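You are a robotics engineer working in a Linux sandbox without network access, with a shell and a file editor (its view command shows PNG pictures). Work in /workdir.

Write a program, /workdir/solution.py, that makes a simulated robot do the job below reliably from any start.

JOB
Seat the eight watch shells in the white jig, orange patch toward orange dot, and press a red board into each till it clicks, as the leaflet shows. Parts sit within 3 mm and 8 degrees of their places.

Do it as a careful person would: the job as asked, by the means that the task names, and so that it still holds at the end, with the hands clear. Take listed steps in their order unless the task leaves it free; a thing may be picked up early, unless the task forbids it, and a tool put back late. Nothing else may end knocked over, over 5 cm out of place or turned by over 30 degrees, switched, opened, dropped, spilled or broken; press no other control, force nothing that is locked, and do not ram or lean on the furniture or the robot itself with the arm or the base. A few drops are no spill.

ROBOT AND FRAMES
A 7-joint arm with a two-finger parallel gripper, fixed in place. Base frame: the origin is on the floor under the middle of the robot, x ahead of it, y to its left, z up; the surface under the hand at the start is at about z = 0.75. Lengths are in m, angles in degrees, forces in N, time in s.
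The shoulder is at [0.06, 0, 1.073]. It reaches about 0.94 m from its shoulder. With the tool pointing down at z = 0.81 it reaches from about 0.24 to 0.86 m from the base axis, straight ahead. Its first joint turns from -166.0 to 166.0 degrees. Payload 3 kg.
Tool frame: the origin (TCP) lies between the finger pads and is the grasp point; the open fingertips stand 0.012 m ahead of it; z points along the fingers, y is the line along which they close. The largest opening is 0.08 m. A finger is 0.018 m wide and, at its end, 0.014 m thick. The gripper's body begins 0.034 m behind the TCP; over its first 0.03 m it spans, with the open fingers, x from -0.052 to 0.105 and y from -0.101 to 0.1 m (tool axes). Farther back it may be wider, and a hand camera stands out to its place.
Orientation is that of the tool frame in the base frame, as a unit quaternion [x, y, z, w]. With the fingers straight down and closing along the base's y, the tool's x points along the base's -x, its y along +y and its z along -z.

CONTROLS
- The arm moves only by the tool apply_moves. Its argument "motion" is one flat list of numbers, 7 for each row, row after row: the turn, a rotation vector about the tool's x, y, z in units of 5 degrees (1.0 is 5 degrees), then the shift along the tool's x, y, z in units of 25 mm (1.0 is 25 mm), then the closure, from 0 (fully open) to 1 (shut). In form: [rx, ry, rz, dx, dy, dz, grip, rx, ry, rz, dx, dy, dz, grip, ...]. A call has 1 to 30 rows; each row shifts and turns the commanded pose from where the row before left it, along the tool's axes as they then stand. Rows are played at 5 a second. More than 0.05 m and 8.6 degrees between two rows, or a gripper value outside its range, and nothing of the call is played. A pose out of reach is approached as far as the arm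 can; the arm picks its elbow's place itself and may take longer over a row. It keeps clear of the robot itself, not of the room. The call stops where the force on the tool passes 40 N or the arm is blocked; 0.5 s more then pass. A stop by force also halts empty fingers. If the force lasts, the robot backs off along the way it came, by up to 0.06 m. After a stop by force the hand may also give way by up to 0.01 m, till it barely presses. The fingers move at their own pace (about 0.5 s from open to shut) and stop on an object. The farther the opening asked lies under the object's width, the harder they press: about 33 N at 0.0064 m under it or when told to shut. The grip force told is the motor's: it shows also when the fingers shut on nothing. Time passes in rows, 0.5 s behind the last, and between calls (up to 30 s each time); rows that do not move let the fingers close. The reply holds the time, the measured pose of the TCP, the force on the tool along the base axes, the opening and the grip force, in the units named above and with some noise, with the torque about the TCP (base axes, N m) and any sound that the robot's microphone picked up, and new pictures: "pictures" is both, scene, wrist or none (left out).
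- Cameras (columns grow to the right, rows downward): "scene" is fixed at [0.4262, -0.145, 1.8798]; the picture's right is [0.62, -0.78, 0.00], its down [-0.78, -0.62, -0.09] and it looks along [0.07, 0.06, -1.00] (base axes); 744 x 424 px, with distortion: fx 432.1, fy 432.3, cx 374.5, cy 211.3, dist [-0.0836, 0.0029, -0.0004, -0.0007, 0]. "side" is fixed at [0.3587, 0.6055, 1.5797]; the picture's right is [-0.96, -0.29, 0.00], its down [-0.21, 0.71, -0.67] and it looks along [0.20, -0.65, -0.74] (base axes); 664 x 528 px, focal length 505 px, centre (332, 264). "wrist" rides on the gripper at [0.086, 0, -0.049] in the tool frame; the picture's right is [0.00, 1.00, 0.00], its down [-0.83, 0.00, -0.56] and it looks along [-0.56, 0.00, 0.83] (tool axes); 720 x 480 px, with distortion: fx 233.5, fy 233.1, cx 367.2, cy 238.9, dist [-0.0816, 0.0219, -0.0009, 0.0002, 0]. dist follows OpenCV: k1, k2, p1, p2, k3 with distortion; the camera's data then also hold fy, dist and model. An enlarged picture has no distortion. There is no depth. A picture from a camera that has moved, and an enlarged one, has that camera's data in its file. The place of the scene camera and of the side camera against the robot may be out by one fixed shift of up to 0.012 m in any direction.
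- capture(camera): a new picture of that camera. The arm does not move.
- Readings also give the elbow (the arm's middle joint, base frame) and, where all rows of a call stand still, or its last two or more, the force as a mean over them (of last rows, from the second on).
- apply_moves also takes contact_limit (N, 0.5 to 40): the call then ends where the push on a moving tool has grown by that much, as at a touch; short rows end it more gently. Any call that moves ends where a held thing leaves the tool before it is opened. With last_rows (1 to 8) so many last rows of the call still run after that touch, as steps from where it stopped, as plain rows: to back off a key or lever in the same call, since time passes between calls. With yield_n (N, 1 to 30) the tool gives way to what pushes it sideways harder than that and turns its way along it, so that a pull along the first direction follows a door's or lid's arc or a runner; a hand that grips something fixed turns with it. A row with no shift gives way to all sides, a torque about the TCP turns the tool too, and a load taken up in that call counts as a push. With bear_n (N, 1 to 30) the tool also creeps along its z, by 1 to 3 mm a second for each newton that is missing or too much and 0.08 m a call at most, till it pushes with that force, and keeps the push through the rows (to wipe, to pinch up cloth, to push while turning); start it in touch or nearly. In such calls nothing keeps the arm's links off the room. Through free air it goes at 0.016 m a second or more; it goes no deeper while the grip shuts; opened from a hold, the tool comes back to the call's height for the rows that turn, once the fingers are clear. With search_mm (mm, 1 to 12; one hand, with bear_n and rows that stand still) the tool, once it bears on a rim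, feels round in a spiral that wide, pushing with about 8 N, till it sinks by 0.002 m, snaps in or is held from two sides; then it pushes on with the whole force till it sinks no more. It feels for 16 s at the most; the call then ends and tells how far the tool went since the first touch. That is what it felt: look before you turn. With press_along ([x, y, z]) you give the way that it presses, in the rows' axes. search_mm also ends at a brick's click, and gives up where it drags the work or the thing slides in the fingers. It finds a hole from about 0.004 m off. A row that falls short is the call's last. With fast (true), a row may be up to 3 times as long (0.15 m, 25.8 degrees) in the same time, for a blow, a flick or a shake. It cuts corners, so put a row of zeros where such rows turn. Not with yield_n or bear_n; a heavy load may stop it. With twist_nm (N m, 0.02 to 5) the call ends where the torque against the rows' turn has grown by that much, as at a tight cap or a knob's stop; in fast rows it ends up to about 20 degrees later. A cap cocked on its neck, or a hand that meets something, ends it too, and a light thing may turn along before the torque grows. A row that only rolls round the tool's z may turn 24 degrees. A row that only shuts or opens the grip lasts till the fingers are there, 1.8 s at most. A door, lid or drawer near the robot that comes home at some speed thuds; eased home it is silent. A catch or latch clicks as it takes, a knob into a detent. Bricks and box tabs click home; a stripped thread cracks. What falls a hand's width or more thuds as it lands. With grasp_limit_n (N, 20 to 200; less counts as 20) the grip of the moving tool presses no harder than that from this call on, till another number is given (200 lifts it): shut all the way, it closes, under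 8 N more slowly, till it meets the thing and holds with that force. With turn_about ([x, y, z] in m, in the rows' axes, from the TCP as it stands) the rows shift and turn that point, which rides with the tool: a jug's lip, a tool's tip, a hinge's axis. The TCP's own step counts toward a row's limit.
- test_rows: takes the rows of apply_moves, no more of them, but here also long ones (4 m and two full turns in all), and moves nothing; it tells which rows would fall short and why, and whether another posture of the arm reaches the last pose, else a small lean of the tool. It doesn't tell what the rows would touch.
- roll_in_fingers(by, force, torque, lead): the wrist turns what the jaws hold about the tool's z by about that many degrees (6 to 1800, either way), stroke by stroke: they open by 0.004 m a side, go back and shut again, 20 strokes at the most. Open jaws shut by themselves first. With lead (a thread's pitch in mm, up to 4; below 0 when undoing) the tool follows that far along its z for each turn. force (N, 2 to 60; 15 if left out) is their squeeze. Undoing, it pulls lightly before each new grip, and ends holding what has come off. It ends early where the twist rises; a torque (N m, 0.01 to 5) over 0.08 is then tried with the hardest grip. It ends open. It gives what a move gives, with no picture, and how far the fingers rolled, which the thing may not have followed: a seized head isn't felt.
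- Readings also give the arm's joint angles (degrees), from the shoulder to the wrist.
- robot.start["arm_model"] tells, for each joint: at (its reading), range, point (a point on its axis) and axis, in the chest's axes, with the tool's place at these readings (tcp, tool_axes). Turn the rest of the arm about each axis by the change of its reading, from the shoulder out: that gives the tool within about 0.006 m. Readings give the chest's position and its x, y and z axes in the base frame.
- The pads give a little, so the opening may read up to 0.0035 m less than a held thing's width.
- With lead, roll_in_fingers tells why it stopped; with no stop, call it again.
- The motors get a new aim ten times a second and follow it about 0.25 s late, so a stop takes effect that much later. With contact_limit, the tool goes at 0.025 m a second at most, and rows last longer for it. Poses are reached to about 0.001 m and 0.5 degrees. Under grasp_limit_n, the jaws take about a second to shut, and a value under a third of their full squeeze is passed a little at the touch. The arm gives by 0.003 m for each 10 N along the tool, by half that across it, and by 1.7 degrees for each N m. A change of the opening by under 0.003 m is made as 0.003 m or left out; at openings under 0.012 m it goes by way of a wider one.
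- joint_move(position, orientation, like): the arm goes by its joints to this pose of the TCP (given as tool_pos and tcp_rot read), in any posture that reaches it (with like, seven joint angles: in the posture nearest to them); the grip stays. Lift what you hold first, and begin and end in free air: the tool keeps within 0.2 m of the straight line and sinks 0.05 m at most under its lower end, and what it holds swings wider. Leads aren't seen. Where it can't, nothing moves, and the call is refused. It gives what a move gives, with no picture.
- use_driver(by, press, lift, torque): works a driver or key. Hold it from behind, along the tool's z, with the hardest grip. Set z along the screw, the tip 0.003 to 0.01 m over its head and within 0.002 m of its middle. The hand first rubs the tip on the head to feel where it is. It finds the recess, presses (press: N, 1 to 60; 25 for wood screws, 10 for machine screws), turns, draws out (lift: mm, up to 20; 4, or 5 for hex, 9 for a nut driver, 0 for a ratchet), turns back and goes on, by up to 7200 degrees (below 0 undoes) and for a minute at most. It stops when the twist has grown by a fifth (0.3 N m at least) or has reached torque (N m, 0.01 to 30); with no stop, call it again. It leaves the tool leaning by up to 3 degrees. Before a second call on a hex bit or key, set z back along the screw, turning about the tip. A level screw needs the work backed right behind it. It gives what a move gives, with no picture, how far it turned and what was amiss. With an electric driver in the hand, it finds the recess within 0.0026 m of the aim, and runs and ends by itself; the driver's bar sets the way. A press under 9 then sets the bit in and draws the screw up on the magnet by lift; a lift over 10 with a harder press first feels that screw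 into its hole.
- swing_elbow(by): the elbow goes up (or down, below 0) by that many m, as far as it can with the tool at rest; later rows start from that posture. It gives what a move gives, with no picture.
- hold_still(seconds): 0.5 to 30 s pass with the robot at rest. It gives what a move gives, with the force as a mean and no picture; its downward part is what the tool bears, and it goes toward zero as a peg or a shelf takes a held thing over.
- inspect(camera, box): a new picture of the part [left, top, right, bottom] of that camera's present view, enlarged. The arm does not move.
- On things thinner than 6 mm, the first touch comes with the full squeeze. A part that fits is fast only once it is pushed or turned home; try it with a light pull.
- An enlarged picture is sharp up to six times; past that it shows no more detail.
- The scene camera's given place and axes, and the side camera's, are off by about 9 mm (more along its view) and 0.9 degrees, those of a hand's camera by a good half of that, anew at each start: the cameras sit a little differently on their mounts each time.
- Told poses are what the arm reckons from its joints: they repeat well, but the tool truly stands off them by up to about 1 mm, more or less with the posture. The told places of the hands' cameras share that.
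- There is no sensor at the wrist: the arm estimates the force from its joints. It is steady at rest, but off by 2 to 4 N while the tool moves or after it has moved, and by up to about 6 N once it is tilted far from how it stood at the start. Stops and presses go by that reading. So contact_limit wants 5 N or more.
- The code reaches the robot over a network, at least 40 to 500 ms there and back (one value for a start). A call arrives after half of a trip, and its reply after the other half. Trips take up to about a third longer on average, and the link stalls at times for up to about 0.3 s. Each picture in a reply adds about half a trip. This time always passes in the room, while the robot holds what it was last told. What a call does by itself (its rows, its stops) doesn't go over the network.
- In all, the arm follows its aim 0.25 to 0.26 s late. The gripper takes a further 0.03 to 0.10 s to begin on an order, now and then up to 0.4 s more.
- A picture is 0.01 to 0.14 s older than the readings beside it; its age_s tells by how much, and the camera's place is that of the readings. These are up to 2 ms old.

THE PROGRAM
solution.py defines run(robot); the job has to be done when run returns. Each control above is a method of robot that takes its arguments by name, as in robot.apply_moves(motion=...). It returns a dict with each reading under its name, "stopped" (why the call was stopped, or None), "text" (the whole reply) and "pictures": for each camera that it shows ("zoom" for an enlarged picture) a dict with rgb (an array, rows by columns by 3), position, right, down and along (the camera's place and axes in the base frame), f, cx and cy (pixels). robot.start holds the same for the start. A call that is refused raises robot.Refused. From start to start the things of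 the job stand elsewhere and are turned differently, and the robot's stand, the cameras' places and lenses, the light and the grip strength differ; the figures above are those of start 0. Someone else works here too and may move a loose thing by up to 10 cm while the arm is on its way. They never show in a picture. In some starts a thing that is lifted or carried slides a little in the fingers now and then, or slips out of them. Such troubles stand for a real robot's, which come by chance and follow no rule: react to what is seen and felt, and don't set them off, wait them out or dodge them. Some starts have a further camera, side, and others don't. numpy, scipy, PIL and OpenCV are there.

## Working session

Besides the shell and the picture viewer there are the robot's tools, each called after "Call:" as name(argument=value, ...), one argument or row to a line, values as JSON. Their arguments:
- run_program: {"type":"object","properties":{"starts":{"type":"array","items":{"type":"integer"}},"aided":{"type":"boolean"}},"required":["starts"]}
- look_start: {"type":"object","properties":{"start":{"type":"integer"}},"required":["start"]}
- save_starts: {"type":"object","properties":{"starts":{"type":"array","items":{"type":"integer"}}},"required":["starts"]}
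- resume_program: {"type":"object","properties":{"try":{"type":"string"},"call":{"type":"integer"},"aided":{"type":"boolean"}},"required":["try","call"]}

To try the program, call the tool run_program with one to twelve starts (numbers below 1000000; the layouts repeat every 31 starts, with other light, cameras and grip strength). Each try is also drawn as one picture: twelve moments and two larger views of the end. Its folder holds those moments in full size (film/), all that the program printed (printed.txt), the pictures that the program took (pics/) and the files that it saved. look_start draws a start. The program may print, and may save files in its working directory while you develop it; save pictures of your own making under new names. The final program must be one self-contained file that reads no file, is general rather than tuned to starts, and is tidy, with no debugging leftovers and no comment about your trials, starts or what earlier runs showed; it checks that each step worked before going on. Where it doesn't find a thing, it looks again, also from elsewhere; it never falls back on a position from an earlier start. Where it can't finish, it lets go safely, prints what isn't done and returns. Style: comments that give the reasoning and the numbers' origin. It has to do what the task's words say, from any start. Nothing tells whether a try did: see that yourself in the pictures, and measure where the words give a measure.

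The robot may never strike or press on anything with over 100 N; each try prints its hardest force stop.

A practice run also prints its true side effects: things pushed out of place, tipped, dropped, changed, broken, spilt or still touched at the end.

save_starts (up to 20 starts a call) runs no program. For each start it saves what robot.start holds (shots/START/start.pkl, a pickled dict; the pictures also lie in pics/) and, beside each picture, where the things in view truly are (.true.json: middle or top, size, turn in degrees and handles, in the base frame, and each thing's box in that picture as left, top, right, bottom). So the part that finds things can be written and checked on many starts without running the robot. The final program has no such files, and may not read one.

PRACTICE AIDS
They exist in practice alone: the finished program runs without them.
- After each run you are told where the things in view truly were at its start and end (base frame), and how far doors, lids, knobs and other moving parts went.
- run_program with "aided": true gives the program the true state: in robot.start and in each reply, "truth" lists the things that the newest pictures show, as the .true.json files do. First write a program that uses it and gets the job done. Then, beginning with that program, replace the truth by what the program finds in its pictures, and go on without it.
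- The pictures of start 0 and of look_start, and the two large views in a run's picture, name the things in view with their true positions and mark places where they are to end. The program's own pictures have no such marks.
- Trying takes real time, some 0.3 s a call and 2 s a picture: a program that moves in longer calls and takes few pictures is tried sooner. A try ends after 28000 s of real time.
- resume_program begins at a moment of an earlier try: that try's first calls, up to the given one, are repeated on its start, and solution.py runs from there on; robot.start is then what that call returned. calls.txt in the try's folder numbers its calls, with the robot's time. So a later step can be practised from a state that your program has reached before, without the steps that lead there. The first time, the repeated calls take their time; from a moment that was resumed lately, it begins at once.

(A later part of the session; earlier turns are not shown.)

```bash
cd /workdir && cat src/c_place.py
```

```text
# ---------------------------------------------------------------- the jig

# The jig's frame lies on its plate amid the nests; x points away from the dots, and y away
# from the robot. The nests are listed as they are filled: the far row first.
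PLATE, NEST_FLOOR = 12 * MM, 4 * MM  # Heights over the table and over the plate.
NESTS = [shift(x * MM, y * MM, NEST_FLOOR) for y in (35, -35) for x in (-105, -35, 35, 105)]
DOTS = np.array([nest[:3, 3] - (29 * MM, 0, NEST_FLOOR) for nest in NESTS])
DOT_SIZE = 6.4 * MM


def spot_jig(view):
    """The rough pose of the jig in a picture, or None. Any two orange spots 70 mm apart are
    tried as neighbours in a row; the white plate and the dark round it settle which they are."""
    pale = np.float32(colours(view.rgb)["pale"])
    # Blur pales a dot that is only 5 pixels wide, but it stays warmer than the white round it.
    r, _, b = np.moveaxis(cv2.GaussianBlur(view.rgb, (0, 0), 1) + 20, -1, 0)
    glow = cv2.morphologyEx(np.maximum(r / b, 0.9), cv2.MORPH_TOPHAT, np.ones((13, 13)))
    pixels = peaks(glow * (cv2.blur(pale, (13, 13)) > 0.9), 10, 0.15, 50)
    plate = lattice(np.linspace(-142, 142, 20), (-75, -64, 0, 64), [0])
    beyond = lattice((-172, -160, 160, 172), (-70, -50, -30, 30, 50, 70), [0])
    best, least = None, 14  # Out of 18: eight dots, and ten for the plate.
    for error in (0, -0.012, 0.012):  # The camera may be off along its view, which changes all sizes.
        view.pose = view.told @ shift(z=error)
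        spots = [view.on_plane([pixel], TABLE_Z + PLATE)[0] for pixel in pixels]
        pairs = [(a, b) for a, b in permutations(spots, 2) if abs(norm(b - a) - 0.07) < 0.005]
        for (a, b), first in product(pairs, DOTS):
            frame = shift(*a) @ spin("z", heading(b - a)) @ shift(*-first)
            gaps = norm(carry(frame, DOTS)[:, None] - spots, axis=2).min(axis=1)
            inner, outer = (sample(pale, view.project(carry(frame, points))[None])
                            for points in (plate, beyond))
            score = np.sum(ramp(1 - (gaps / 0.015) ** 2)) + 10 * (inner.mean() - outer.mean())
            if score > least:
                best, least = frame, score
    return best


def measure_dots(view, jig, within=16):
    """Each dot that is seen whole within so many mm of its place: its number and middle pixel."""
    grid = np.dstack(np.meshgrid(*[np.arange(-within, within, 0.25) * MM] * 2, [0.0]))
    eye, found = (inv(jig) @ view.pose)[:3, 3], []
    for number, place in enumerate(DOTS):
        points = carry(jig, place + grid)
        # Seen flatly from +x, a dot lies partly behind its nest.
        if eye[0] - place[0] > 0.6 * eye[2] or not view.shows(points).all():
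            continue
        r, g, b = np.moveaxis(sample(view.rgb, view.project(points)), -1, 0)
        glow = np.where(g > b, r - b, 0)
        glow -= np.median(glow)
        for blob in blobs(glow > max(0.5 * glow.max(), 20), 200):
            patch = points[blob[:, 1], blob[:, 0]]
            short, long = 4 * np.sqrt(np.linalg.eigvalsh(np.cov(patch[:, :2].T)))
            # A camera that is 20 mm off changes the size by up to a fifth.
            if short > 0.9 * long and abs(long / DOT_SIZE - 1) < 0.25:
                found.append((number, view.project(patch.mean(axis=0))))
    return found


def dot_misses(view, jig, dots):
    """How far (mm, across the line of sight) measured dots lie from where they should."""
    places = carry(jig, DOTS)
    return np.ravel([(view.project(places[number]) - pixel) / view.scale(places[number]) / MM
                     for number, pixel in dots])


def calibrate(views, jig):
    """The camera's correction and the jig's pose that agree best with the dots in all views."""
    # From opposite sides, the camera's error shifts the dots by twice its size.
    sights = [(view, measure_dots(view, jig, within=30)) for view in views]

    def unpack(x):
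        return (nudge(np.r_[np.radians(x[:3]), x[3:6] * MM]),
                jig @ shift(*x[6:9] * MM) @ spin("z", x[9]))

    def misses(x):
        correction, frame = unpack(x)
        for view in views:
            view.pose = view.told @ correction
        # The last term leans on the table's told height, which the views fix least well.
        return np.concatenate([dot_misses(view, frame, dots) for view, dots in sights]
                              + [x * 0.01, [(frame[2, 3] - PLATE - TABLE_Z) / MM]])

    fit = least_squares(misses, np.zeros(10), loss="soft_l1", f_scale=0.3)
    if sum(len(dots) >= 2 for _, dots in sights) < 4 or np.median(abs(fit.fun)) > 0.4:
        raise Trouble("the camera can't be calibrated on the dots")
    return unpack(fit.x)


SKIRT = BOARD.edges[BOARD.edges[:, 9] == OUTLINE, :3] * MM  # Points round a board's outline.


def inside_floors(points):
    """How far points in the jig's frame lie within the outline of a nest's floor. The floors
    are 45.6 x 39.6 mm, so the gaps between them are 1.2 mm narrower than a board."""
    x, y = abs(abs(abs(points[..., 0]) - 0.07) - 0.035), abs(abs(points[..., 1]) - 0.035)
    return np.minimum(22.8 * MM - x, 19.8 * MM - y)


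def ways_out(frame):
    """Ways to free a board that is wedged under a nest's floor, the likeliest first; none if
    it lies free. Each is a list of strokes: force, turn (rotation vector) and length."""
    skirt, motor = carry(frame, SKIRT), carry(frame, [BOARD.motor])[0]
    if not np.any((inside_floors(skirt) > -0.5 * MM) & (skirt[:, 2] < 2.5 * MM)):
        return []
    push, lift = 18, 10 * UP  # About what the pads hold without creeping.
    line_up = -wrapped(4 * heading(frame[:3, 0])) / 4
    lined_up, ways = levelled(frame) @ spin("z", line_up), []

    # Where there is room close by, it is pushed and turned into that.
    moves, turns = lattice(range(-8, 9), range(-8, 9), [0]), np.arange(-20, 21, 2)
    goals = (pose(place=moves)[:, None] @ levelled(frame) @ spin("z", turns)).reshape(-1, 4, 4)
    goals = goals[inside_floors(carry(goals, SKIRT)).max(axis=1) < -1.5 * MM]
    if len(goals):
        goal = goals[np.argmin(norm(carry(goals, SKIRT) - skirt, axis=(1, 2)))]
        move = (goal - levelled(frame))[:3] @ (*BOARD.grip_at, 1)
        turn = wrapped(heading(goal[:3, 0]) - heading(frame[:3, 0]))
        ways.append([(push * unit((goal - frame)[:3, 3]), turn * UP, norm(move) + 3 * MM)])

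    # In a gap it is lined up and pushed toward its lower side, so that the higher one comes
    # out. That side is tipped up, to 26 degrees for the guides' sake, and leads the way out.
    across = max(np.eye(3)[:2], key=lambda axis: sum(
        inside_floors(carry(lined_up, SKIRT) + side * axis).max() for side in (-5 * MM, 5 * MM)))
    low = across * np.copysign(1, across @ frame[:3, 2])
    ways.append([(push * low * (tilt(frame) < 5), line_up * UP, 0.02),
                 (lift, ramp(26 - tilt(frame)) * np.cross(UP, low), 0.02),
                 ((lift - push * low) / 2, 0 * UP, 0.006)])

    # A motor on a floor tilts the board by 5.7 degrees, unless its own edge is caught under
    # that floor. Then nothing helps but to slide the motor off, lengthwise.
    if inside_floors(motor) > -3 * MM and tilt(frame) < 4.6:
        moves = np.outer(np.arange(-60, 61) * MM, lined_up[:3, 0])
        move = min(moves[inside_floors(motor + moves) < -9 * MM], key=norm)
        ways.insert(0, [(push * unit(move), line_up * UP, norm(move))])
    return ways


# ---------------------------------------------------------------- the table

FINGER_ROW = 300  # The open fingers fill the wrist picture from here down.


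@dataclass(eq=False)
class Part:
    kind: Kind
    pose: np.ndarray
    nest: int = None  # Where it sits; None while it is loose.
    clicked: bool = False

    @property
    def place(self):
        return self.pose[:3, 3]

    @property
    def body(self):
        return carry(self.pose, self.kind.body)

    @property
    def fallen(self):
        return tilt(self.pose) > 40  # Boards that lean on a rest or a nest have 35 at most.


class Terrain:
    """The heights of jig, tray, mat and leaflet, on a 1 mm grid in the jig's frame."""
    MIDDLE = np.array([800, 600])
    RESTS = lattice((-102, -34, 34, 102), (-47, 47), [12])  # The white blocks on the mat.

    def __init__(self, jig, views=()):
        self.jig, self.table = jig, jig[2, 3] - PLATE
        self.heights = np.full(2 * self.MIDDLE[::-1], self.table, np.float32)
        self.block(jig, 3, -5.5, 300, 160, 0)
        self.block(jig, 3, -5.5, 344, 24, -5)  # Tabs and bolts.
        for nest in NESTS:
            self.block(jig @ nest, 0, 0, 45, 39, 0)
            for x, y in product((-1, 1), repeat=2):  # Corner guides.
                self.block(jig @ nest, 18.2 * x, 18.2 * y, 8.5, 2.5, 3.5)
                self.block(jig @ nest, 21.2 * x, 15 * y, 2.5, 9, 3.5)
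        self.blue, self.leaflet, feet = [], None, []
        for view in views:
            masks = colours(cv2.GaussianBlur(view.rgb, (0, 0), 0.7))
            self.add_blue_things(view, masks)
            feet += self.pale_feet(view, masks)
        if feet:
            self.add_leaflet(feet)

    def cells(self, points):
        cells = np.round(carry(inv(self.jig), points)[..., :2] / MM).astype(np.int32) + self.MIDDLE
        return np.clip(cells, 0, 2 * self.MIDDLE - 1).astype(np.int32)

    def under(self, points, heights=None):
        cells = self.cells(points)
        return (self.heights if heights is None else heights)[cells[..., 1], cells[..., 0]]

    def block(self, frame, x, y, length, width, top):
        """Add a box, given in mm in a level frame."""
        corners = carry(frame, lattice((x - length / 2, x + length / 2),
                                       (y - width / 2, y + width / 2), [top]))[[0, 1, 3, 2]]
        layer = cv2.fillConvexPoly(np.zeros_like(self.heights), self.cells(corners), corners[0, 2])
        np.maximum(self.heights, layer, out=self.heights)

    def add_blue_things(self, view, masks):
        """Tray and mat are both 280 x 200 mm; the mat is told by its rests."""
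        for blob in blobs(masks["blue"][:FINGER_ROW + 20], 3000):
            outline = cv2.convexHull(blob.astype(np.int32))[:, 0]
            for top in (4, 25):  # The outline is the mat's top or the tray's rim.
                flat = view.on_plane(outline, self.table + top * MM)[:, :2]
                middle, sides, turn = cv2.minAreaRect(np.float32(flat))
                frame = shift(*middle, self.table) @ spin("z", turn + 90 * (sides[1] > sides[0]))
                rests = carry(frame, np.vstack([self.RESTS + (0, y * MM, 0) for y in (-16, 0, 16)]))
                is_mat = sample(np.float32(masks["pale"]), view.project(rests)[None]).mean() > 0.6
                if (is_mat != (top == 4) or np.any(abs(np.sort(sides) - (0.2, 0.28)) > 0.015)
                        or any(apart(frame, other)[0] < 0.15 for other in self.blue)):
                    continue
                self.blue.append(frame)
                self.block(frame, 0, 0, 280, 200, 4)
                if is_mat:
                    for x, y, z in self.RESTS / MM:
                        self.block(frame, x, y, 14, 44, z)
                else:
                    for side in (-1, 1):
                        self.block(frame, 133 * side, 0, 16, 202, 25)
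                        self.block(frame, 0, 93 * side, 282, 16, 25)

    def pale_feet(self, view, masks):
        """The front corners of each wide, pale thing behind the jig."""
        pixels = np.argwhere(masks["pale"][:FINGER_ROW])[:, ::-1]
        local = carry(inv(self.jig), view.on_plane(pixels, self.table))
        behind = np.zeros(masks["pale"].shape, bool)
        # The jig ends 76 mm behind its middle, the table 400 behind and 600 beside it.
        behind[pixels[:, 1], pixels[:, 0]] = (abs(local[:, 1] - 0.22) < 0.125) & (abs(local[:, 0]) < 0.5)
        for blob in blobs(behind, 1000):
            points = carry(inv(self.jig), view.on_plane(blob, self.table))
            # A part that touches it in the picture stands out from its straight front edge.
            front = points[np.unique(blob[:, 0], return_index=True)[1]]
            slope, offset = siegelslopes(front[:, 1], front[:, 0])
            points = points[points[:, 1] > offset + slope * points[:, 0] - 3 * MM]
            yield carry(self.jig, [points[np.argmax(points @ (side, -2, 0))] for side in (-1, 1)])

    def add_leaflet(self, feet):
        """The leaflet's foot is 420 mm long, and it rises by 265 mm over 146. A battery beside it
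        can make it seem longer, so the foot that is nearest that length is taken."""
        errors = [abs(norm(right - left) / MM - 420) for left, right in feet]
        if min(errors) < 60:
            left, right = feet[np.argmin(errors)]
            frame = shift(*(left + right) / 2) @ spin("z", heading(right - left))
            for y in range(0, 160, 4):
                self.block(frame, 0, y, 430 + min(errors), 4, min(8 + y * 265 / 146, 270))
            self.leaflet = carry(frame, np.vstack([lattice((-215, 215), [0], [0]),
                                                   lattice((215, -215), [146], [265])]))

    def with_parts(self, parts):
        heights = self.heights.copy()
        brush = lattice((-1, 0, 1), (-1, 0, 1), [0])
        for part in parts:
            points = (part.body[:, None] + brush).reshape(-1, 3)
            cells = self.cells(points)
            np.maximum.at(heights, (cells[:, 1], cells[:, 0]), points[:, 2])
        return heights

    def table_mask(self, view):
        """Where a picture shows the table and what lies on it, less the leaflet and its drawings."""
        mask = np.zeros(view.rgb.shape[:2], np.float32)
        table = blobs(colours(view.rgb)["table"][:FINGER_ROW], 3000)
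        if table:
            cv2.fillConvexPoly(mask, cv2.convexHull(np.vstack(table).astype(np.int32)), 1)
        if self.leaflet is not None:
            rim = np.linspace(self.leaflet, np.roll(self.leaflet, -1, axis=0), 12, axis=1)
            cv2.fillPoly(mask, [view.project(rim.reshape(-1, 3)).astype(np.int32)], 0)
        return mask

    def sightings(self, view):
        """What might be parts, as rank, kind and place. They are sought in a top view with 2 mm
        cells: a board is a red patch, a shell a grey one that is dark about 17 mm from its middle.
        One that stands on edge is just a grey patch where the ground should be bare. Each rank
        also takes in pieces of what the ranks before it find."""
        across = (np.arange(-half, half, 2) * MM for half in self.MIDDLE)
        local = np.dstack(np.meshgrid(*across, [6 * MM - PLATE]))
        grid = carry(self.jig, local)
        pixels = view.project(grid)
        allowed = ((sample(self.table_mask(view), pixels) > 0.5) & view.shows(grid)
                   & (angle(view.pose[:3, 3] - grid, UP) < 52))
        top = sample(cv2.GaussianBlur(view.rgb, (0, 0), 0.6), pixels)
        masks, brightness = colours(top), top.max(axis=2)
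        dark = brightness < 0.7 * cv2.morphologyEx(brightness, cv2.MORPH_CLOSE, np.ones((21, 21)))
        ring = np.float32(abs(norm(np.indices((25, 25)) - 12, axis=0) - 8.5) < 0.5)
        wall = cv2.filter2D(cv2.dilate(np.float32(dark), np.ones((3, 3))), -1, ring / ring.sum())
        red, grey = (cv2.GaussianBlur(np.float32(masks[name]), (0, 0), size)
                     for name, size in (("red", 5), ("pale", 3)))
        stray = grey * (cv2.dilate(self.under(grid), np.ones((15, 15))) < self.table + 5 * MM)
        stray *= np.all(abs(local[..., :2]) < (0.55, 0.21), axis=2)  # The table's edges are grey too.
        # The limits lie between what parts score (over 0.3, 0.6 and 0.8) and other things.
        signs = (BOARD, red, 0.17), (SHELL, grey * wall ** 2, 0.5), (BOARD, stray, 0.7), (SHELL, stray, 0.7)
        found = []
        for rank, (kind, score, least) in enumerate(signs):
            for column, row in peaks(score * allowed, 15, least, 30):
                point = grid[row, column]
                # What lies on the jig seems farther off than it is.
                raised = view.on_plane([pixels[row, column]], point[2] + PLATE + NEST_FLOOR)[0]
                on_jig = np.all(abs(carry(inv(self.jig), [raised])[0, :2]) < (0.145, 0.075))
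                found.append((rank, kind, raised if on_jig else point))
        return found

    def crowding(self, points, heights):
        """A cost for how little room these points have sideways; infinite where they touch.
        Heights are known to about 1.5 mm, so that much is let pass."""
        near = points[points[:, 2] < self.table + 0.28]
        ring = carry(spin("z", np.arange(0, 360, 45)), [(MM, 0, 0)])
        for room, cost in ((0, np.inf), (1, 110), (2, 45), (3, 15), (4.5, 5), (7, 2)):
            if np.any(self.under(near + room * ring, heights) > near[:, 2] + 1.5 * MM):
                return cost
        return 0


# ---------------------------------------------------------------- grips

@dataclass(eq=False)
class Grip:
    tool: np.ndarray  # In the part's frame.
    held: np.ndarray  # The part in the tool's frame, once the jaws have squared it up.
    opening: float
    width: float
    cost: float


def make_grip(kind, square, width, pitch, roll, twist):
    """The grip that is turned so from the square one, or None if the fingers can't take it.
    A pitch (above 0 it lifts the camera) keeps the pads flat on the part; a roll or twist is
    for parts that can't be taken otherwise, and turns them as the jaws shut."""
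    back = spin("y", pitch) @ shift(z=-kind.grip_depth)
    tool, squared = square @ spin("z", twist) @ spin("x", roll) @ back, square @ back
    lowest = ramp(kind.grip_at[2] + kind.grip_depth - TIP)
    rise = shift(z=ramp(lowest - carry(squared, finger_points(width))[:, 2].min()))
    tool, squared = rise @ tool, rise @ squared
    x, y, z = carry(inv(tool), kind.handle).T
    between = (abs(x) < 9 * MM) & (z < TIP - MM)
    if not between.any():
        return None
    bite = TIP - z[between].min()
    opening = 2 * (abs(y[(abs(x) < 10 * MM) & (z < TIP + MM)]).max() + kind.play)
    x, y, z = carry(inv(tool), kind.body).T
    struck = (abs(x) < 10 * MM) & (abs(abs(y) - opening / 2 - 7 * MM) < 8 * MM) & (z < TIP)
    if bite < 4.5 * MM or struck.any() or carry(squared, HAND_POINTS)[:, 2].min() < 3 * MM:
        return None
    cost = (0.4 * abs(pitch - kind.pitch) + 1.2 * ramp(pitch - 26) + 2.5 * ramp(-pitch)
            + 2.5 * abs(roll) + 1.5 * abs(twist) + 20 * (roll != 0 or twist != 0))
    return Grip(tool, inv(squared), opening, width, cost)


def all_grips(kind):
    grips = []
    for (axis, width, cost), side in product(kind.grips, (1, -1)):
        y = side * np.array(axis, float)
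        z = unit(y[2] * y - UP)
        square = pose(np.column_stack([np.cross(y, z), y, z]), kind.grip_at)
        for turns in product(range(-18, 52, 6), (-16, -8, 0, 8, 16), (-24, -12, 0, 12, 24)):
            grip = make_grip(kind, square, width, *turns)
            if grip:
                grip.cost += cost
                grips.append(grip)
    return grips


def distinct_holds(grips):
    """The ways in which these grips hold their part, and which of them each one does."""
    holds, which = np.unique([grip.held.round(6) for grip in grips], axis=0, return_inverse=True)
    return holds, which.ravel()


def resting_pose(load):
    """How a held part is put on level ground: upright, or as nearly so as the hand can lean,
    with the part or the fingertips touching."""
    hand, fingers = (carry(inv(load.pose), points) for points in (HAND_POINTS, finger_points(0)))
    turns = pose([np.eye(3), *(DOWN @ spin("y", np.arange(-30, 67, 3)) @ load.pose)[:, :3, :3]])
    turns[:, 2, 3] = -carry(turns, np.vstack([load.kind.body, fingers]))[..., 2].min(axis=1)
    return min(turns[carry(turns, hand)[..., 2].min(axis=1) > 3 * MM], key=tilt)


def righting_grips(part):
    """The grips on a fallen part, made on a stand-in that lies as it does, and a cost for how
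    tilted and how high each would leave it. The hand can turn it by about 75 degrees, so an
    upturned part is first put on its side, unless it topples the right way up from there."""
    kind, grips = part.kind, []
    for (axis, width, _), depth in product(kind.grips, (3, 7, 10, 13)):
        level = unit(np.cross(axis, part.pose[2, :3]))
        lying = pose([level, axis, np.cross(level, axis)])
        lying[2, 3] = -carry(lying, kind.body)[:, 2].min()
        standin = copy(kind)
        standin.handle, standin.body = carry(lying, kind.handle), carry(lying, kind.body)
        standin.grip_at, standin.grip_depth = standin.handle.mean(axis=0), depth * MM
        standin.grips = [((0, 1, 0), width, 300 + depth)]  # Any upright part goes first.
        for grip in all_grips(standin):
            grip.tool, grip.held = inv(lying) @ grip.tool, grip.held @ lying
            grips.append(grip)
    holds, which = distinct_holds(grips)
    rests = np.array([resting_pose(Part(kind, held)) for held in holds])
    # A degree must count for well over the 2.9 at most that it costs in the grip.
    return grips, (8 * tilt(rests) + 3 * carry(rests, kind.body)[..., 2].min(axis=1) / MM)[which]


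def cheapest(costs, further_cost):
    """The index with the least sum of both costs, and that sum. The further cost is slow to
    reckon, so it is asked for only while it can matter."""
    best, least = None, np.inf
    for index in np.argsort(costs):
        if costs[index] >= least:
            break
        total = costs[index] + further_cost(index)
        if total < least:
            best, least = index, total
    return best, least
```

```bash
cd /workdir && sed -n 1,300p src/d_job.py
```

```text
# ---------------------------------------------------------------- the job

HOVER = 55 * MM   # From this far back the camera sees a part whole, past the fingertips.
LET_GO = 11 * MM  # Opened by this, the fingers clear a nest's floor, 7.6 mm wider than a shell.


class Job:
    def __init__(self, robot):
        self.robot, self.arm = robot, Arm(robot)
        self.grips = {kind: all_grips(kind) for kind in (SHELL, BOARD)}
        self.jig = self.terrain = None
        self.home = self.arm.tool
        self.parts = []           # All that are known, but for the one in the hand.
        self.load = None          # The part in the hand, posed in the tool's frame.
        self.failed_grips = []    # Tool poses that were tried in vain.
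        self.stuck = []           # Places of parts that can't be got loose.
        self.surveys = 0
        self.surveyed = False     # Whether the loose parts lie where they were last seen.

    # ------------------------------------------------------------ getting about

    def hand(self):
        """Points on the hand and on what it holds, in the tool's frame."""
        points = hand_points(self.arm.opening)
        return np.vstack([points, self.load.body]) if self.load else points

    def heights(self, without=None):
        return self.terrain.with_parts([part for part in self.parts if part is not without])

    def travel(self, goal):
        """Go up, across and down to a pose. The way is kept low, so that a part that slips
        falls only a few cm, but over anything loose, which may have been moved."""
        arm, points = self.arm, self.hand()
        heights = cv2.dilate(np.maximum(self.heights(), self.terrain.table + 0.04), np.ones((21, 21)))
        straight = arm.route(goal)
        swell, routes = np.sin(np.linspace(0, np.pi, len(straight)))[:, None], []
        sideways = unit(np.cross(UP, straight[:, :3, 3] - SHOULDER))
        # A bow gets round the leaflet or the robot's base; a lean keeps the wrist bent in a turn.
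        for bow, lean in product((0, -0.06, 0.06, -0.14, 0.14), (0, 20)):
            turns = Rotation.from_rotvec(lean * swell * sideways, degrees=True).as_matrix()
            route = twist_evenly(pose(turns @ straight[:, :3, :3],
                                      straight[:, :3, 3] + bow * swell * self.jig[:3, 1]))
            swept = carry(route, points)
            lifts = (self.terrain.under(swept, heights) - swept[..., 2]).max(axis=1) + 0.008
            route[:, 2, 3] = np.maximum(route[:, 2, 3], (route[:, 2, 3] + lifts).max())
            cost = (300 * abs(bow) + 0.2 * lean + 600 * ramp(lifts.max())
                    + np.minimum(strain(route), 2000).mean())
            routes.append((cost, list(route)))
        route = min(routes, key=lambda entry: entry[0])[1]
        arm.run_through([route[0], *route, route[-1], goal])  # Doubled, corners aren't cut.
        arm.raise_elbow()

    def rise(self, by=0.045):
        self.arm.move(shift(z=by) @ self.arm.tool)

    # ------------------------------------------------------------ looking

    def find_jig(self):
        """Find the jig, first toward the table's middle as the scene camera shows it, and
        calibrate the wrist camera on it."""
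        arm = self.arm
        scene = View(self.robot.capture(camera="scene")["pictures"]["scene"])
        table = blobs(colours(scene.rgb)["table"], 3000)
        middle = np.median(scene.on_plane(np.vstack(table)[::20], TABLE_Z), axis=0) if table \
            else arm.tool[:3, 3]
        for turn, reach in ((0, 0.53), (0, 0.44), (25, 0.5), (-25, 0.5), (50, 0.5), (-50, 0.5)):
            goal = (shift(*SHOULDER[:2]) @ spin("z", heading(middle - SHOULDER) + turn)
                    @ shift(reach, 0, TABLE_Z + 0.24) @ DOWN)
            arm.run_through(twist_evenly(arm.route(goal)))
            jig = spot_jig(arm.picture())
            if jig is not None:
                break
        else:
            raise Trouble("the jig isn't to be seen")
        self.jig, self.terrain = jig, Terrain(jig)
        # Turns about the vertical show the camera's sideways error, leans its error in height.
        views = []
        for yaw, pitch, roll, height in ((90, 0, 18, 0.11), (90, 0, -18, 0.11), (180, 25, 0, 0.13),
                                         (170, 0, 0, 0.13), (90, 0, 0, 0.11), (10, 25, 0, 0.13),
                                         (0, 0, 0, 0.07)):
            turn = spin("z", yaw) @ DOWN @ spin("y", pitch) @ spin("x", roll)
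            self.travel(handy(jig @ shift(z=height) @ turn))
            views.append(arm.picture())
        arm.correction, self.jig = calibrate(views, jig)
        self.terrain = Terrain(self.jig)
        self.home = handy(self.jig @ shift(0, -0.1, 0.3) @ spin("z", 90) @ DOWN)

    def look_at(self, kind, point):
        """The pose of a part of this kind near a point, from close by, or None. Glare or a
        battery may hide it, or it may face away, so each further try is from another side."""
        tools = np.concatenate([shift(*point) @ spin("z", np.arange(0, 360, 15)) @ DOWN @ shift(x, 0, -z)
                                for x, z in ((0, 0.12), (0.07, 0.13), (0.15, 0.2))])
        heights, points = self.heights(), self.hand()
        costs = (strain(tools) + 300 * norm(tools[:, :3, 3] - point, axis=1)
                 + 0.05 * angle(tools[:, :3, 0], self.arm.tool[:3, 0]))
        fits, views = [(FAIR_FIT, None)], []
        for enough in (GOOD_FIT, FAIR_FIT, FAIR_FIT, FAIR_FIT):
            index, _ = cheapest(
                costs, lambda i: 20 * self.terrain.crowding(carry(tools[i], points), heights))
            if index is None:
                break
            self.travel(tools[index])
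            views.append(self.arm.close_up(point, 0.04))
            fits.append(search(views[-1], kind, point, 0.025))
            if best_fit(fits)[0] > enough:
                break
            costs += 100 * (angle(tools[:, :3, 0], tools[index, :3, 0]) < 80)
        if best_fit(fits)[0] < GOOD_FIT:
            fits += fallen_fits(views, kind, point, 0.025)
        return best_fit(fits)[1]

    def survey(self):
        """Map the table from above, and look closely at all that may be a loose part."""
        self.arm.open(FULL_OPENING)
        # The fingers pass over the leaflet's top. Each survey is from somewhat other places.
        aside, back = ((0, 0.1), (0.05, 0.15), (-0.05, 0.06))[self.surveys % 3]
        self.surveys += 1
        views = []
        for x in (0, -0.3, 0.3):
            self.travel(handy(self.jig @ shift(x + aside, -back, 0.36) @ spin("z", 90) @ DOWN))
            views.append(self.arm.picture())
        self.terrain = Terrain(self.jig, views)
        self.parts = [part for part in self.parts if part.nest is not None]
        # Of several sightings of one thing, that from the nearest camera is kept.
        sightings = sorted(((norm(point - view.pose[:3, 3]), rank, kind, point) for view in views
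                            for rank, kind, point in self.terrain.sightings(view)), key=lambda s: s[0])
        waiting = []
        for _, rank, kind, point in sightings:
            if not any(rank == other and norm(point - place) < 0.022 for other, _, place in waiting):
                waiting.append((rank, kind, point))
        while waiting:
            waiting.sort(key=lambda s: (s[0], norm(s[2] - self.arm.tool[:3, 3])))
            rank, kind, point = waiting.pop(0)
            known = any(norm(part.body - point, axis=1).min() < 0.01 if rank
                        else part.kind is BOARD and norm((part.place - point)[:2]) < 0.018
                        for part in self.parts)
            if not known and sum(part.kind is kind for part in self.parts) < len(NESTS):
                self.note(kind, self.look_at(kind, point))
        self.surveyed = True

    def note(self, kind, frame):
        """Enter a part that was seen at this pose, if any; gives its entry."""
        if frame is None:
            return None
        part = next((part for part in self.parts
                     if part.kind is kind and apart(part.pose, frame)[0] < 0.01), None)
        if part is None:
            part = Part(kind, frame)
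            self.parts.append(part)
        if not part.clicked:  # Lifting a board that has clicked would take its shell along.
            part.pose = frame
            part.nest = next((nest for nest in range(len(NESTS)) if self.sits(kind, frame, nest)), None)
        return part

    def sits(self, kind, frame, nest):
        """Whether a part at this pose is down in that nest. The limits are its play there and
        the error of measuring; on a guide or a rim it would be 3.5 mm higher or tilted."""
        local = inv(self.jig @ NESTS[nest] @ shift(z=kind.seat_z)) @ frame
        return (norm(local[:2, 3]) < 2.5 * MM and abs(local[2, 3]) < 1.8 * MM
                and tilt(local) < 3.5 and abs(heading(local[:3, 0])) < 7)

    def seated(self, kind, nest):
        return next((part for part in self.parts if part.kind is kind and part.nest == nest), None)

    def look_again(self, kind, guess, within=0.012):
        """The pose of a part that is in view from where the hand is, or None."""
        return locate(self.arm.close_up(guess[:3, 3], 0.02 + within), kind, guess, within)

    def look_for(self, kind, guess):
        """The same, but going to look from other sides if need be: low down, as it may have toppled."""
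        frame, foot = self.look_again(kind, guess), carry(guess, kind.body)[:, 2].min()
        point = np.r_[guess[:2, 3], min(guess[2, 3], foot + 6 * MM)]
        return self.look_at(kind, point) if frame is None else frame

    def confirm(self, part):
        """Measure a loose part anew; somebody may have moved it."""
        frame = self.look_for(part.kind, part.pose)
        if frame is None or apart(frame, part.pose)[0] > 6 * MM:
            raise Trouble(f"the {part.kind.name} is no longer where it was")
        part.pose = frame

    def check_load(self):
        """Measure how the part lies in the fingers; tells whether it was seen."""
        if not self.arm.holding:
            raise Trouble(f"the {self.load.kind.name} slipped out of the fingers")
        frame = self.look_again(self.load.kind, self.arm.tool @ self.load.pose, 0.015)
        if frame is not None:
            self.load.pose = inv(self.arm.tool) @ frame
        return frame is not None

    # ------------------------------------------------------------ taking and putting down

    def failures_near(self, tools):
        """A cost for how often about these tool poses have been tried in vain."""
        return 35 * sum((norm(tools[:, :3, 3] - failed[:3, 3], axis=1) < 0.012)
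                        & (norm(tools[:, :3, :3] - failed[:3, :3], axis=(1, 2)) < 0.4)
                        for failed in self.failed_grips)

    def best_grip(self, part, later=0, move=(0, 0, 0)):
        """The best grip on a part as it lies, or as it would after a move, and its cost.
        `later` is what each grip will cost once the part is lifted."""
        grips, later = righting_grips(part) if part.fallen else (self.grips[part.kind], later)
        heights = self.heights(without=part)
        tools = shift(*move) @ part.pose @ np.array([grip.tool for grip in grips])
        costs = (np.array([grip.cost for grip in grips]) + later + 0.2 * (180 - tilt(tools))
                 + 0.05 * angle(tools[:, :3, 0], self.arm.tool[:3, 0]) + self.failures_near(tools)
                 + np.maximum(strain(tools), strain(tools @ shift(z=-HOVER))))
        way_in = pose(place=np.outer((0, -0.006, -0.012, -HOVER), UP))
        index, cost = cheapest(costs, lambda i: self.terrain.crowding(
            carry(tools[i] @ way_in, hand_points(grips[i].opening)).reshape(-1, 3), heights))
        # Lifting it would throw over a part that leans on it, so that one should go first.
        for other in self.parts:
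            if other is not part and norm(other.place - part.place) < 0.07:
                gaps = other.body[:, None] - part.body
                over = gaps[norm(gaps[..., :2], axis=2) < 3 * MM, 2]
                cost += 300 * (len(over) > 0 and over.mean() > 0)
        return (None if index is None else grips[index]), cost

    def close_in(self, tool, kind):
        """Come to a pose at a part along the fingers, feeling the last 20 mm of the way."""
        distance, turn = apart(self.arm.tool, tool @ shift(z=-HOVER))
        if distance > 6 * MM or turn > 4:
            self.travel(tool @ shift(z=-HOVER))
        self.arm.move(tool @ shift(z=-0.02))
        if self.arm.feel(tool) > 3 * MM:
            raise Trouble(f"the hand touched something on its way to the {kind.name}")

    def grasp(self, part, later):
        """Look at a part once more from just above it, and shut the fingers on it."""
        arm, (grip, _) = self.arm, self.best_grip(part, later)
        for _ in range(3):
            if grip is None:
                break
            arm.open(grip.opening)
            self.failed_grips.append(part.pose @ grip.tool)  # Struck off again if it works.
            self.travel(part.pose @ grip.tool @ shift(z=-HOVER))
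            self.failed_grips.pop()
            self.confirm(part)
            grip, _ = self.best_grip(part, later)
            if grip and apart(arm.tool, part.pose @ grip.tool)[1] < 15:
                break
        if grip is None:
            raise Trouble(f"no grip reaches the {part.kind.name} at {part.place.round(2)}")
        tool = part.pose @ grip.tool
        self.failed_grips.append(tool)
        if abs(arm.opening - grip.opening) > MM:
            arm.open(grip.opening)
        self.close_in(tool, part.kind)
        arm.open(0)
        if not arm.holding or abs(arm.opening - grip.width) > 3 * MM:
            arm.open(grip.opening)
            raise Trouble(f"the fingers didn't get hold of the {part.kind.name}")
        self.failed_grips.pop()
        self.parts.remove(part)
        self.load = Part(part.kind, grip.held)

    def best_slide(self, board):
        """The straight move over the table after which a board is easiest to take, or None."""
        terrain, heights = self.terrain, self.heights(without=board)
        spots = carry(self.jig, lattice(range(-480, 481, 15), range(-270, 301, 15), [0]))
        # It may come down from the mat, but not from the jig.
        spots = spots[abs(terrain.under(spots) - terrain.under(board.place[None])) < 5 * MM]
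        moves = (spots - board.place) * (1, 1, 0)
        moves = moves[norm(moves, axis=1) < 0.2]
        costs = [500 * norm(move) + terrain.crowding(
            np.linspace(board.body, board.body + move, 21)[2:].reshape(-1, 3), heights) for move in moves]
        index, _ = cheapest(costs, lambda i: self.best_grip(board, move=moves[i])[1])
        return None if index is None else moves[index]

    def slide(self, board):
        """Draw a board that no grip reaches along under the shut fingertips; gives its entry.
        An edge of the tips is enough for that, so the hand may lean any way and reaches farther."""
        arm, terrain, move = self.arm, self.terrain, self.best_slide(board)
        if move is None:
            return board
        touches = carry(board.pose, [*lattice((-9, -2, 6), (-7, 0, 7), [BOARD_TOP / MM]),
                                     BOARD.motor + (0, 5 * MM, 1.5 * MM)])
        edges = np.concatenate([shift(*touch) @ spin("z", np.arange(0, 360, 10)) @ DOWN @ spin("y", pitch)
                                for touch in touches for pitch in range(12, 49, 6)])
        tools = edges @ shift(9 * MM, 0, -TIP)
        way = pose(place=np.linspace(0, move, 11) - 3 * MM * UP)  # Pressing takes them that low.
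        points, with_board, without = hand_points(0), self.heights(), self.heights(without=board)
        # The tips creep ahead of the board by some 5 mm, so they should start at its rear.
        costs = (6000 * (edges[:, :3, 3] - board.place) @ unit(move) + self.failures_near(tools)
                 + strain(way[0] @ tools) + strain(way[-1] @ tools))
        index, _ = cheapest(costs, lambda i: terrain.crowding(carry(tools[i], points), with_board) / 2
                            + terrain.crowding(carry(way @ tools[i], points).reshape(-1, 3), without))
        if index is None:
            return board
        tool = tools[index]
        self.failed_grips.append(tool)  # That only counts if the board stays here.
        arm.open(0)
        self.travel(tool @ shift(z=-HOVER))
        self.confirm(board)
        self.close_in(shift(z=3 * MM) @ tool, BOARD)
        arm.bear(tool, 7)  # With less, the tool's scatter would lift the tips now and then.
        arm.follow(line(arm.aim, way[-1] @ arm.aim, 4 * MM), pressing=True)
        self.rise(0.03)
```

```bash
cd /workdir && sed -n 300,580p src/d_job.py
```

```text
        self.rise(0.03)
        self.parts.remove(board)
        for share in (1, 0.6, 0.2):  # It may have stayed behind.
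            frame = self.look_at(BOARD, board.place + share * move)
            if frame is not None:
                return self.note(BOARD, frame)
        raise Trouble("the board isn't where it was slid to")

    def pick(self, parts, later=0):
        """Take the easiest of these parts and lift it. A board that is wedged between the nests
        is eased out, with a new look and a new grip after each try."""
        arm, futile = self.arm, 0
        part = min(parts, key=lambda part: self.best_grip(part, later)[1])
        misses = sum(apart(failed, part.pose)[0] < 0.045 for failed in self.failed_grips)
        flat_board = part.kind is BOARD and not part.fallen
        # At 300 a grip is rolled, twisted, cramped and at the end of the reach, all at once.
        if flat_board and self.best_grip(part)[1] + 100 * misses > 300:
            part = self.slide(part)
        for _ in range(8):
            self.grasp(part, later)
            ways = ways_out(inv(self.jig) @ part.pose) if flat_board else []
            if ways:
                arm.open(0, force=200)
                for force, turn, length in ways[futile % len(ways)]:
                    arm.ease(self.jig[:3, :3] @ force, self.jig[:3, :3] @ turn, length)
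            if arm.feel(shift(z=0.012) @ arm.tool, force=14) < 3 * MM and arm.holding:
                return self.rise(0.021)
            before, part = part.body, self.leave()
            futile += norm(part.body - before, axis=1).max() < 2 * MM
            if futile > 3:
                break
        self.stuck.append(part.place)
        raise Trouble(f"the {part.kind.name} at {part.place.round(2)} is stuck")

    def release(self):
        """Let go and draw back; gives the pose that the part should have."""
        frame = self.arm.tool @ self.load.pose
        self.arm.open(self.arm.opening + LET_GO)
        self.load = None
        self.arm.move(self.arm.tool @ shift(z=-0.015), step=4 * MM)
        self.arm.move(self.arm.aim @ shift(z=0.015 - HOVER))
        return frame

    def leave(self):
        """Let go of the part and see how it lies; gives its entry."""
        kind = self.load.kind
        part = self.note(kind, self.look_for(kind, self.release()))
        if part is None:
            raise Trouble(f"the {kind.name} isn't where it was let go")
        return part

    def set_aside(self, nest=0):
        """Put the part in the hand on a free spot of the table, where it is easy to take with
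        the grip that suits that nest best."""
        kind, terrain, heights = self.load.kind, self.terrain, self.heights()
        grips = self.grips[kind]
        grip = grips[np.argmin([grip.cost for grip in grips] + self.grip_costs_at(kind, nest))]
        free = cv2.distanceTransform(np.uint8(heights < terrain.table + MM), cv2.DIST_L2, 5) * MM
        # The table reaches 350 mm in front of the jig and 550 to its sides.
        spots = carry(self.jig, lattice(range(-420, 421, 20), range(-280, 101, 20), [-PLATE / MM]))
        spots = spots[terrain.under(spots, free) > 0.052]
        frames = (pose(self.jig[:3, :3], spots)[:, None] @ spin("z", np.arange(0, 360, 45))).reshape(-1, 4, 4)
        rest = resting_pose(self.load)
        tools, next_tools = frames @ rest @ inv(self.load.pose), frames @ grip.tool
        costs = strain(tools) + 3 * strain(next_tools) + 0.02 * angle(frames[:, :3, 0], self.jig[:3, 0])
        costs += 40 * sum(norm(frames[:, :3, 3] - end[:3, 3], axis=1) for end in (self.jig, self.arm.tool))
        points, next_points = self.hand(), hand_points(grip.opening)
        index, _ = cheapest(costs, lambda i: 5 * terrain.crowding(
            np.vstack([carry(tools[i], points), carry(next_tools[i], next_points)]) + 4 * MM * UP, heights))
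        if index is None:
            raise Trouble(f"there is no spot to put the {kind.name} down")
        self.travel(shift(z=0.03) @ tools[index])
        self.check_load()
        goal = frames[index] @ rest @ inv(self.load.pose)
        self.arm.move(shift(z=0.012) @ goal)
        self.arm.feel(goal, MM)
        return self.leave()

    # ------------------------------------------------------------ assembling

    def seat_costs(self, kind, nest, holds, slack):
        """The strain of putting a part into a nest, for each way to hold it. It is infinite unless
        the hand is about upright and clear of everything, its fingers in the gaps of the nest,
        and its camera high enough to see in; `slack` widens these angles."""
        (axis, width, _), heights = kind.grips[0], self.heights()
        tools = self.jig @ NESTS[nest] @ shift(z=kind.seat_z) @ inv(holds)
        fitting = ((abs(angle(tools[:, :3, 1], self.jig[:3, :3] @ axis) - 90) > 78 - slack)
                   & (tilt(tools) > 150 - slack) & (angle(tools[:, :3, 0], UP) < 98 + slack))
        fitting[fitting] = [np.isfinite(self.terrain.crowding(points, heights))
                            for points in carry(tools[fitting], hand_points(width + LET_GO))]
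        return np.where(fitting, strain(tools), np.inf)

    def grip_costs_at(self, kind, nest, detour=250):
        """The same for each grip, with room for the degree or two that a part turns in the jaws.
        A grip that can't put it in costs the detour of taking it anew."""
        holds, which = distinct_holds(self.grips[kind])
        return np.minimum(self.seat_costs(kind, nest, holds, -1.5)[which], detour)

    def fits_as_held(self, nest, slack=0):
        return np.isfinite(self.seat_costs(self.load.kind, nest, self.load.pose[None], slack)[0])

    def find_seat(self, kind, nest):
        """Where the part has to go, measured in the posture that will put it there: the arm's
        errors of up to 1 mm change with its posture, and the fits have no more play than that."""
        seat = self.jig @ NESTS[nest]
        # Up and back, so that the part in the hand doesn't hide its seat.
        tool = seat @ inv(self.load.pose)
        self.travel(pose(place=0.055 * UP - 0.022 * unit(tool[:3, 0] * (1, 1, 0))) @ tool)
        if kind is SHELL:
            view = self.arm.picture()
            points = carry(seat, lattice(range(-16, 13, 2), range(-14, 15, 2), [0]))
            floor = sample(view.rgb, view.project(points)[None])
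            if np.mean(colours(floor)["pale"] & (floor[..., 1] > 0.5 * floor[..., 1].max())) < 0.9:
                raise Trouble("something lies in the nest")
            dots = [(n, pixel) for n, pixel in measure_dots(view, self.jig)
                    if norm(DOTS[n] - DOTS[nest]) < 0.11]
            # The pull toward no shift is a dot's error, 0.15 mm, over the arm's, 0.6 mm.
            fit = least_squares(lambda x: np.r_[dot_misses(view, shift(*x * MM) @ self.jig, dots), x / 4],
                                np.zeros(3))
            return shift(*fit.x * MM) @ seat
        shell = self.seated(SHELL, nest)
        frame = self.look_again(SHELL, shell.pose, 0.008)
        if frame is None or not self.sits(SHELL, frame, nest):
            shell.nest = None
            raise Trouble("the shell isn't free in its nest")
        return levelled(frame) @ shift(z=CATCHES)

    def put_in(self, nest):
        """Lower the part in the hand into its nest and let go of it there."""
        arm, kind = self.arm, self.load.kind
        arm.clicked = False  # A light catch may already click as the board is set down.
        for _ in range(5):
            seat = self.find_seat(kind, nest)
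            arm.move(shift(z=0.013) @ seat @ inv(self.load.pose))
            if not (self.check_load() and self.fits_as_held(nest, slack=6)):
                break
            # Rims and guides stand 4 mm over the seat. Each row scatters anew, so the part is
            # lined up just above them and goes down in one; on a rim that makes 13 N at most.
            goal = seat @ inv(self.load.pose)
            arm.settle(shift(z=5.7 * MM) @ goal)
            arm.follow([shift(z=0.2 * MM) @ goal] * 2, pressing=True)
            self.check_load()
            local = inv(seat) @ arm.tool @ self.load.pose
            if arm.clicked or (local[2, 3] < 1.3 * MM and tilt(local) < 3):
                part = self.note(kind, self.look_again(kind, self.release(), 0.008))
                if part is None or part.nest != nest:
                    raise Trouble(f"the {kind.name} didn't stay in its seat")
                return
            arm.move(shift(z=0.008) @ arm.tool, step=2 * MM)
        raise Trouble(f"the {kind.name} doesn't go in as it is held")

    def press(self, board):
        """Press a board with the shut fingers until it clicks."""
        arm = self.arm
        # The shut fingertips are 26 x 18 mm and only fit lengthwise into the shell.
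        on_top = shift(z=BOARD_TOP + TIP) @ spin("z", 90) @ DOWN
        self.travel(shift(z=0.045) @ levelled(board.pose) @ on_top)
        arm.open(0)
        nest, frame = board.nest, self.look_again(BOARD, board.pose, 0.008)
        if frame is None or not self.sits(BOARD, frame, nest):
            board.nest = None
            raise Trouble("the board doesn't lie in its shell")
        touch = levelled(frame) @ on_top
        arm.bear(touch, 33)  # Push fits take up to 25 N; the arm stops itself at 40.
        board.clicked, arm.clicked = arm.clicked, False
        arm.move(shift(z=0.03) @ touch, step=6 * MM)
        if not board.clicked:
            raise Trouble("the board didn't click")

    def loose(self, kind=None):
        return [part for part in self.parts if part.nest is None and kind in (None, part.kind)
                and not self.stuck_near(part.place, 0.008)]

    def stuck_near(self, point, within):
        return any(norm(place - point) < within for place in self.stuck)

    def in_the_way(self):
        """Loose parts on the plate, or where the last batteries and the fingers stand out over it."""
        return [part for part in self.loose() if np.any(np.all(
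            abs(carry(inv(self.jig), part.body)[:, :2] - (0.008, 0)) < (0.142, 0.076), axis=1))]

    def is_done(self, kind, nest):
        part = self.seated(kind, nest)
        return part is not None and (kind is SHELL or part.clicked)

    def is_due(self, kind, nest):
        return (not self.is_done(kind, nest) and (kind is SHELL or self.seated(SHELL, nest))
                and not self.stuck_near((self.jig @ NESTS[nest])[:3, 3], 0.05))

    def fill(self, kind, nest):
        """Get a part of this kind into that nest; a board is also pressed home."""
        if not self.surveyed:
            self.survey()
        for _ in range(len(self.in_the_way())):
            self.pick(self.in_the_way())
            self.check_load()
            self.set_aside()
        if not self.seated(kind, nest):
            choice = self.loose(kind)
            if not choice:
                raise Trouble(f"no loose {kind.name} is to be seen")
            # One detour counts as much as a grip with 2 mm of room; a further one, far more.
            for detour in (45, 250, 250):
                self.pick(choice, self.grip_costs_at(kind, nest, detour))
                if self.check_load() and self.fits_as_held(nest):
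                    break
                choice = [self.set_aside(nest)]
            else:
                raise Trouble(f"the {kind.name} can't be held as it has to go in")
            self.put_in(nest)
        if kind is BOARD:
            self.press(self.seated(BOARD, nest))

    def check_nests(self):
        """Look at each finished module once more."""
        for board in [part for part in self.parts if part.clicked]:
            frame = self.look_at(BOARD, board.place)
            if frame is None or not self.sits(BOARD, frame, board.nest):
                self.parts.remove(board)
                raise Trouble("a board has left its seat")

    def free_hand(self):
        """After a mishap: put down what is held, and draw the hand back."""
        arm = self.arm
        try:
            twist = arm.reading["joint angles"][6] + 45
            if abs(twist) > 160:  # At its end, the last joint bars any other move.
                arm.move(arm.tool @ spin("z", -twist / 4))
            self.rise(0.03)
            arm.raise_elbow()
            if abs(arm.reading["joint angles"][4]) > 110 or arm.reading["joint angles"][5] < 3:
                arm.unwind(self.home)  # The wrist has flipped over.
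            if self.load and arm.holding:
                self.check_load()
                self.set_aside()
        except (Trouble, self.robot.Refused) as trouble:
            print(f"While freeing the hand: {trouble}.")
            if self.load and arm.holding:  # Down where it is, until it touches.
                arm.feel(shift(z=self.terrain.table - arm.tool[2, 3]) @ arm.tool, force=6)
                arm.open(arm.opening + 8 * MM)
                arm.follow(line(arm.aim, arm.aim @ shift(z=-HOVER), 5 * MM))
        self.load = None

    def work(self):
        """Go through the leaflet's steps; gives those that are left."""
        steps = [(SHELL, 0), (BOARD, 0), *product((SHELL, BOARD), range(1, len(NESTS)))]
        failures, calibrated = Counter(), False
        while sum(failures.values()) < 30:
            step = None
            try:
                if not calibrated:
                    self.find_jig()
                    calibrated = True
                step = next((step for step in steps if self.is_due(*step) and failures[step] < 6), None)
                if step is None:
                    self.check_nests()
                    self.travel(self.home)
                    break
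                self.fill(*step)
            except (Trouble, self.robot.Refused) as trouble:
                print(f"Trouble: {trouble}.")
                failures[step] += 1
                self.surveyed = False
                self.free_hand()
        return [step for step in steps if not self.is_done(*step)]


def run(robot):
    left = Job(robot).work()
    if left:
        print("Not done:", ", ".join(f"{kind.name} in nest {nest + 1}" for kind, nest in left))
    else:
        print("All eight shells are seated, and each board has clicked home.")
```

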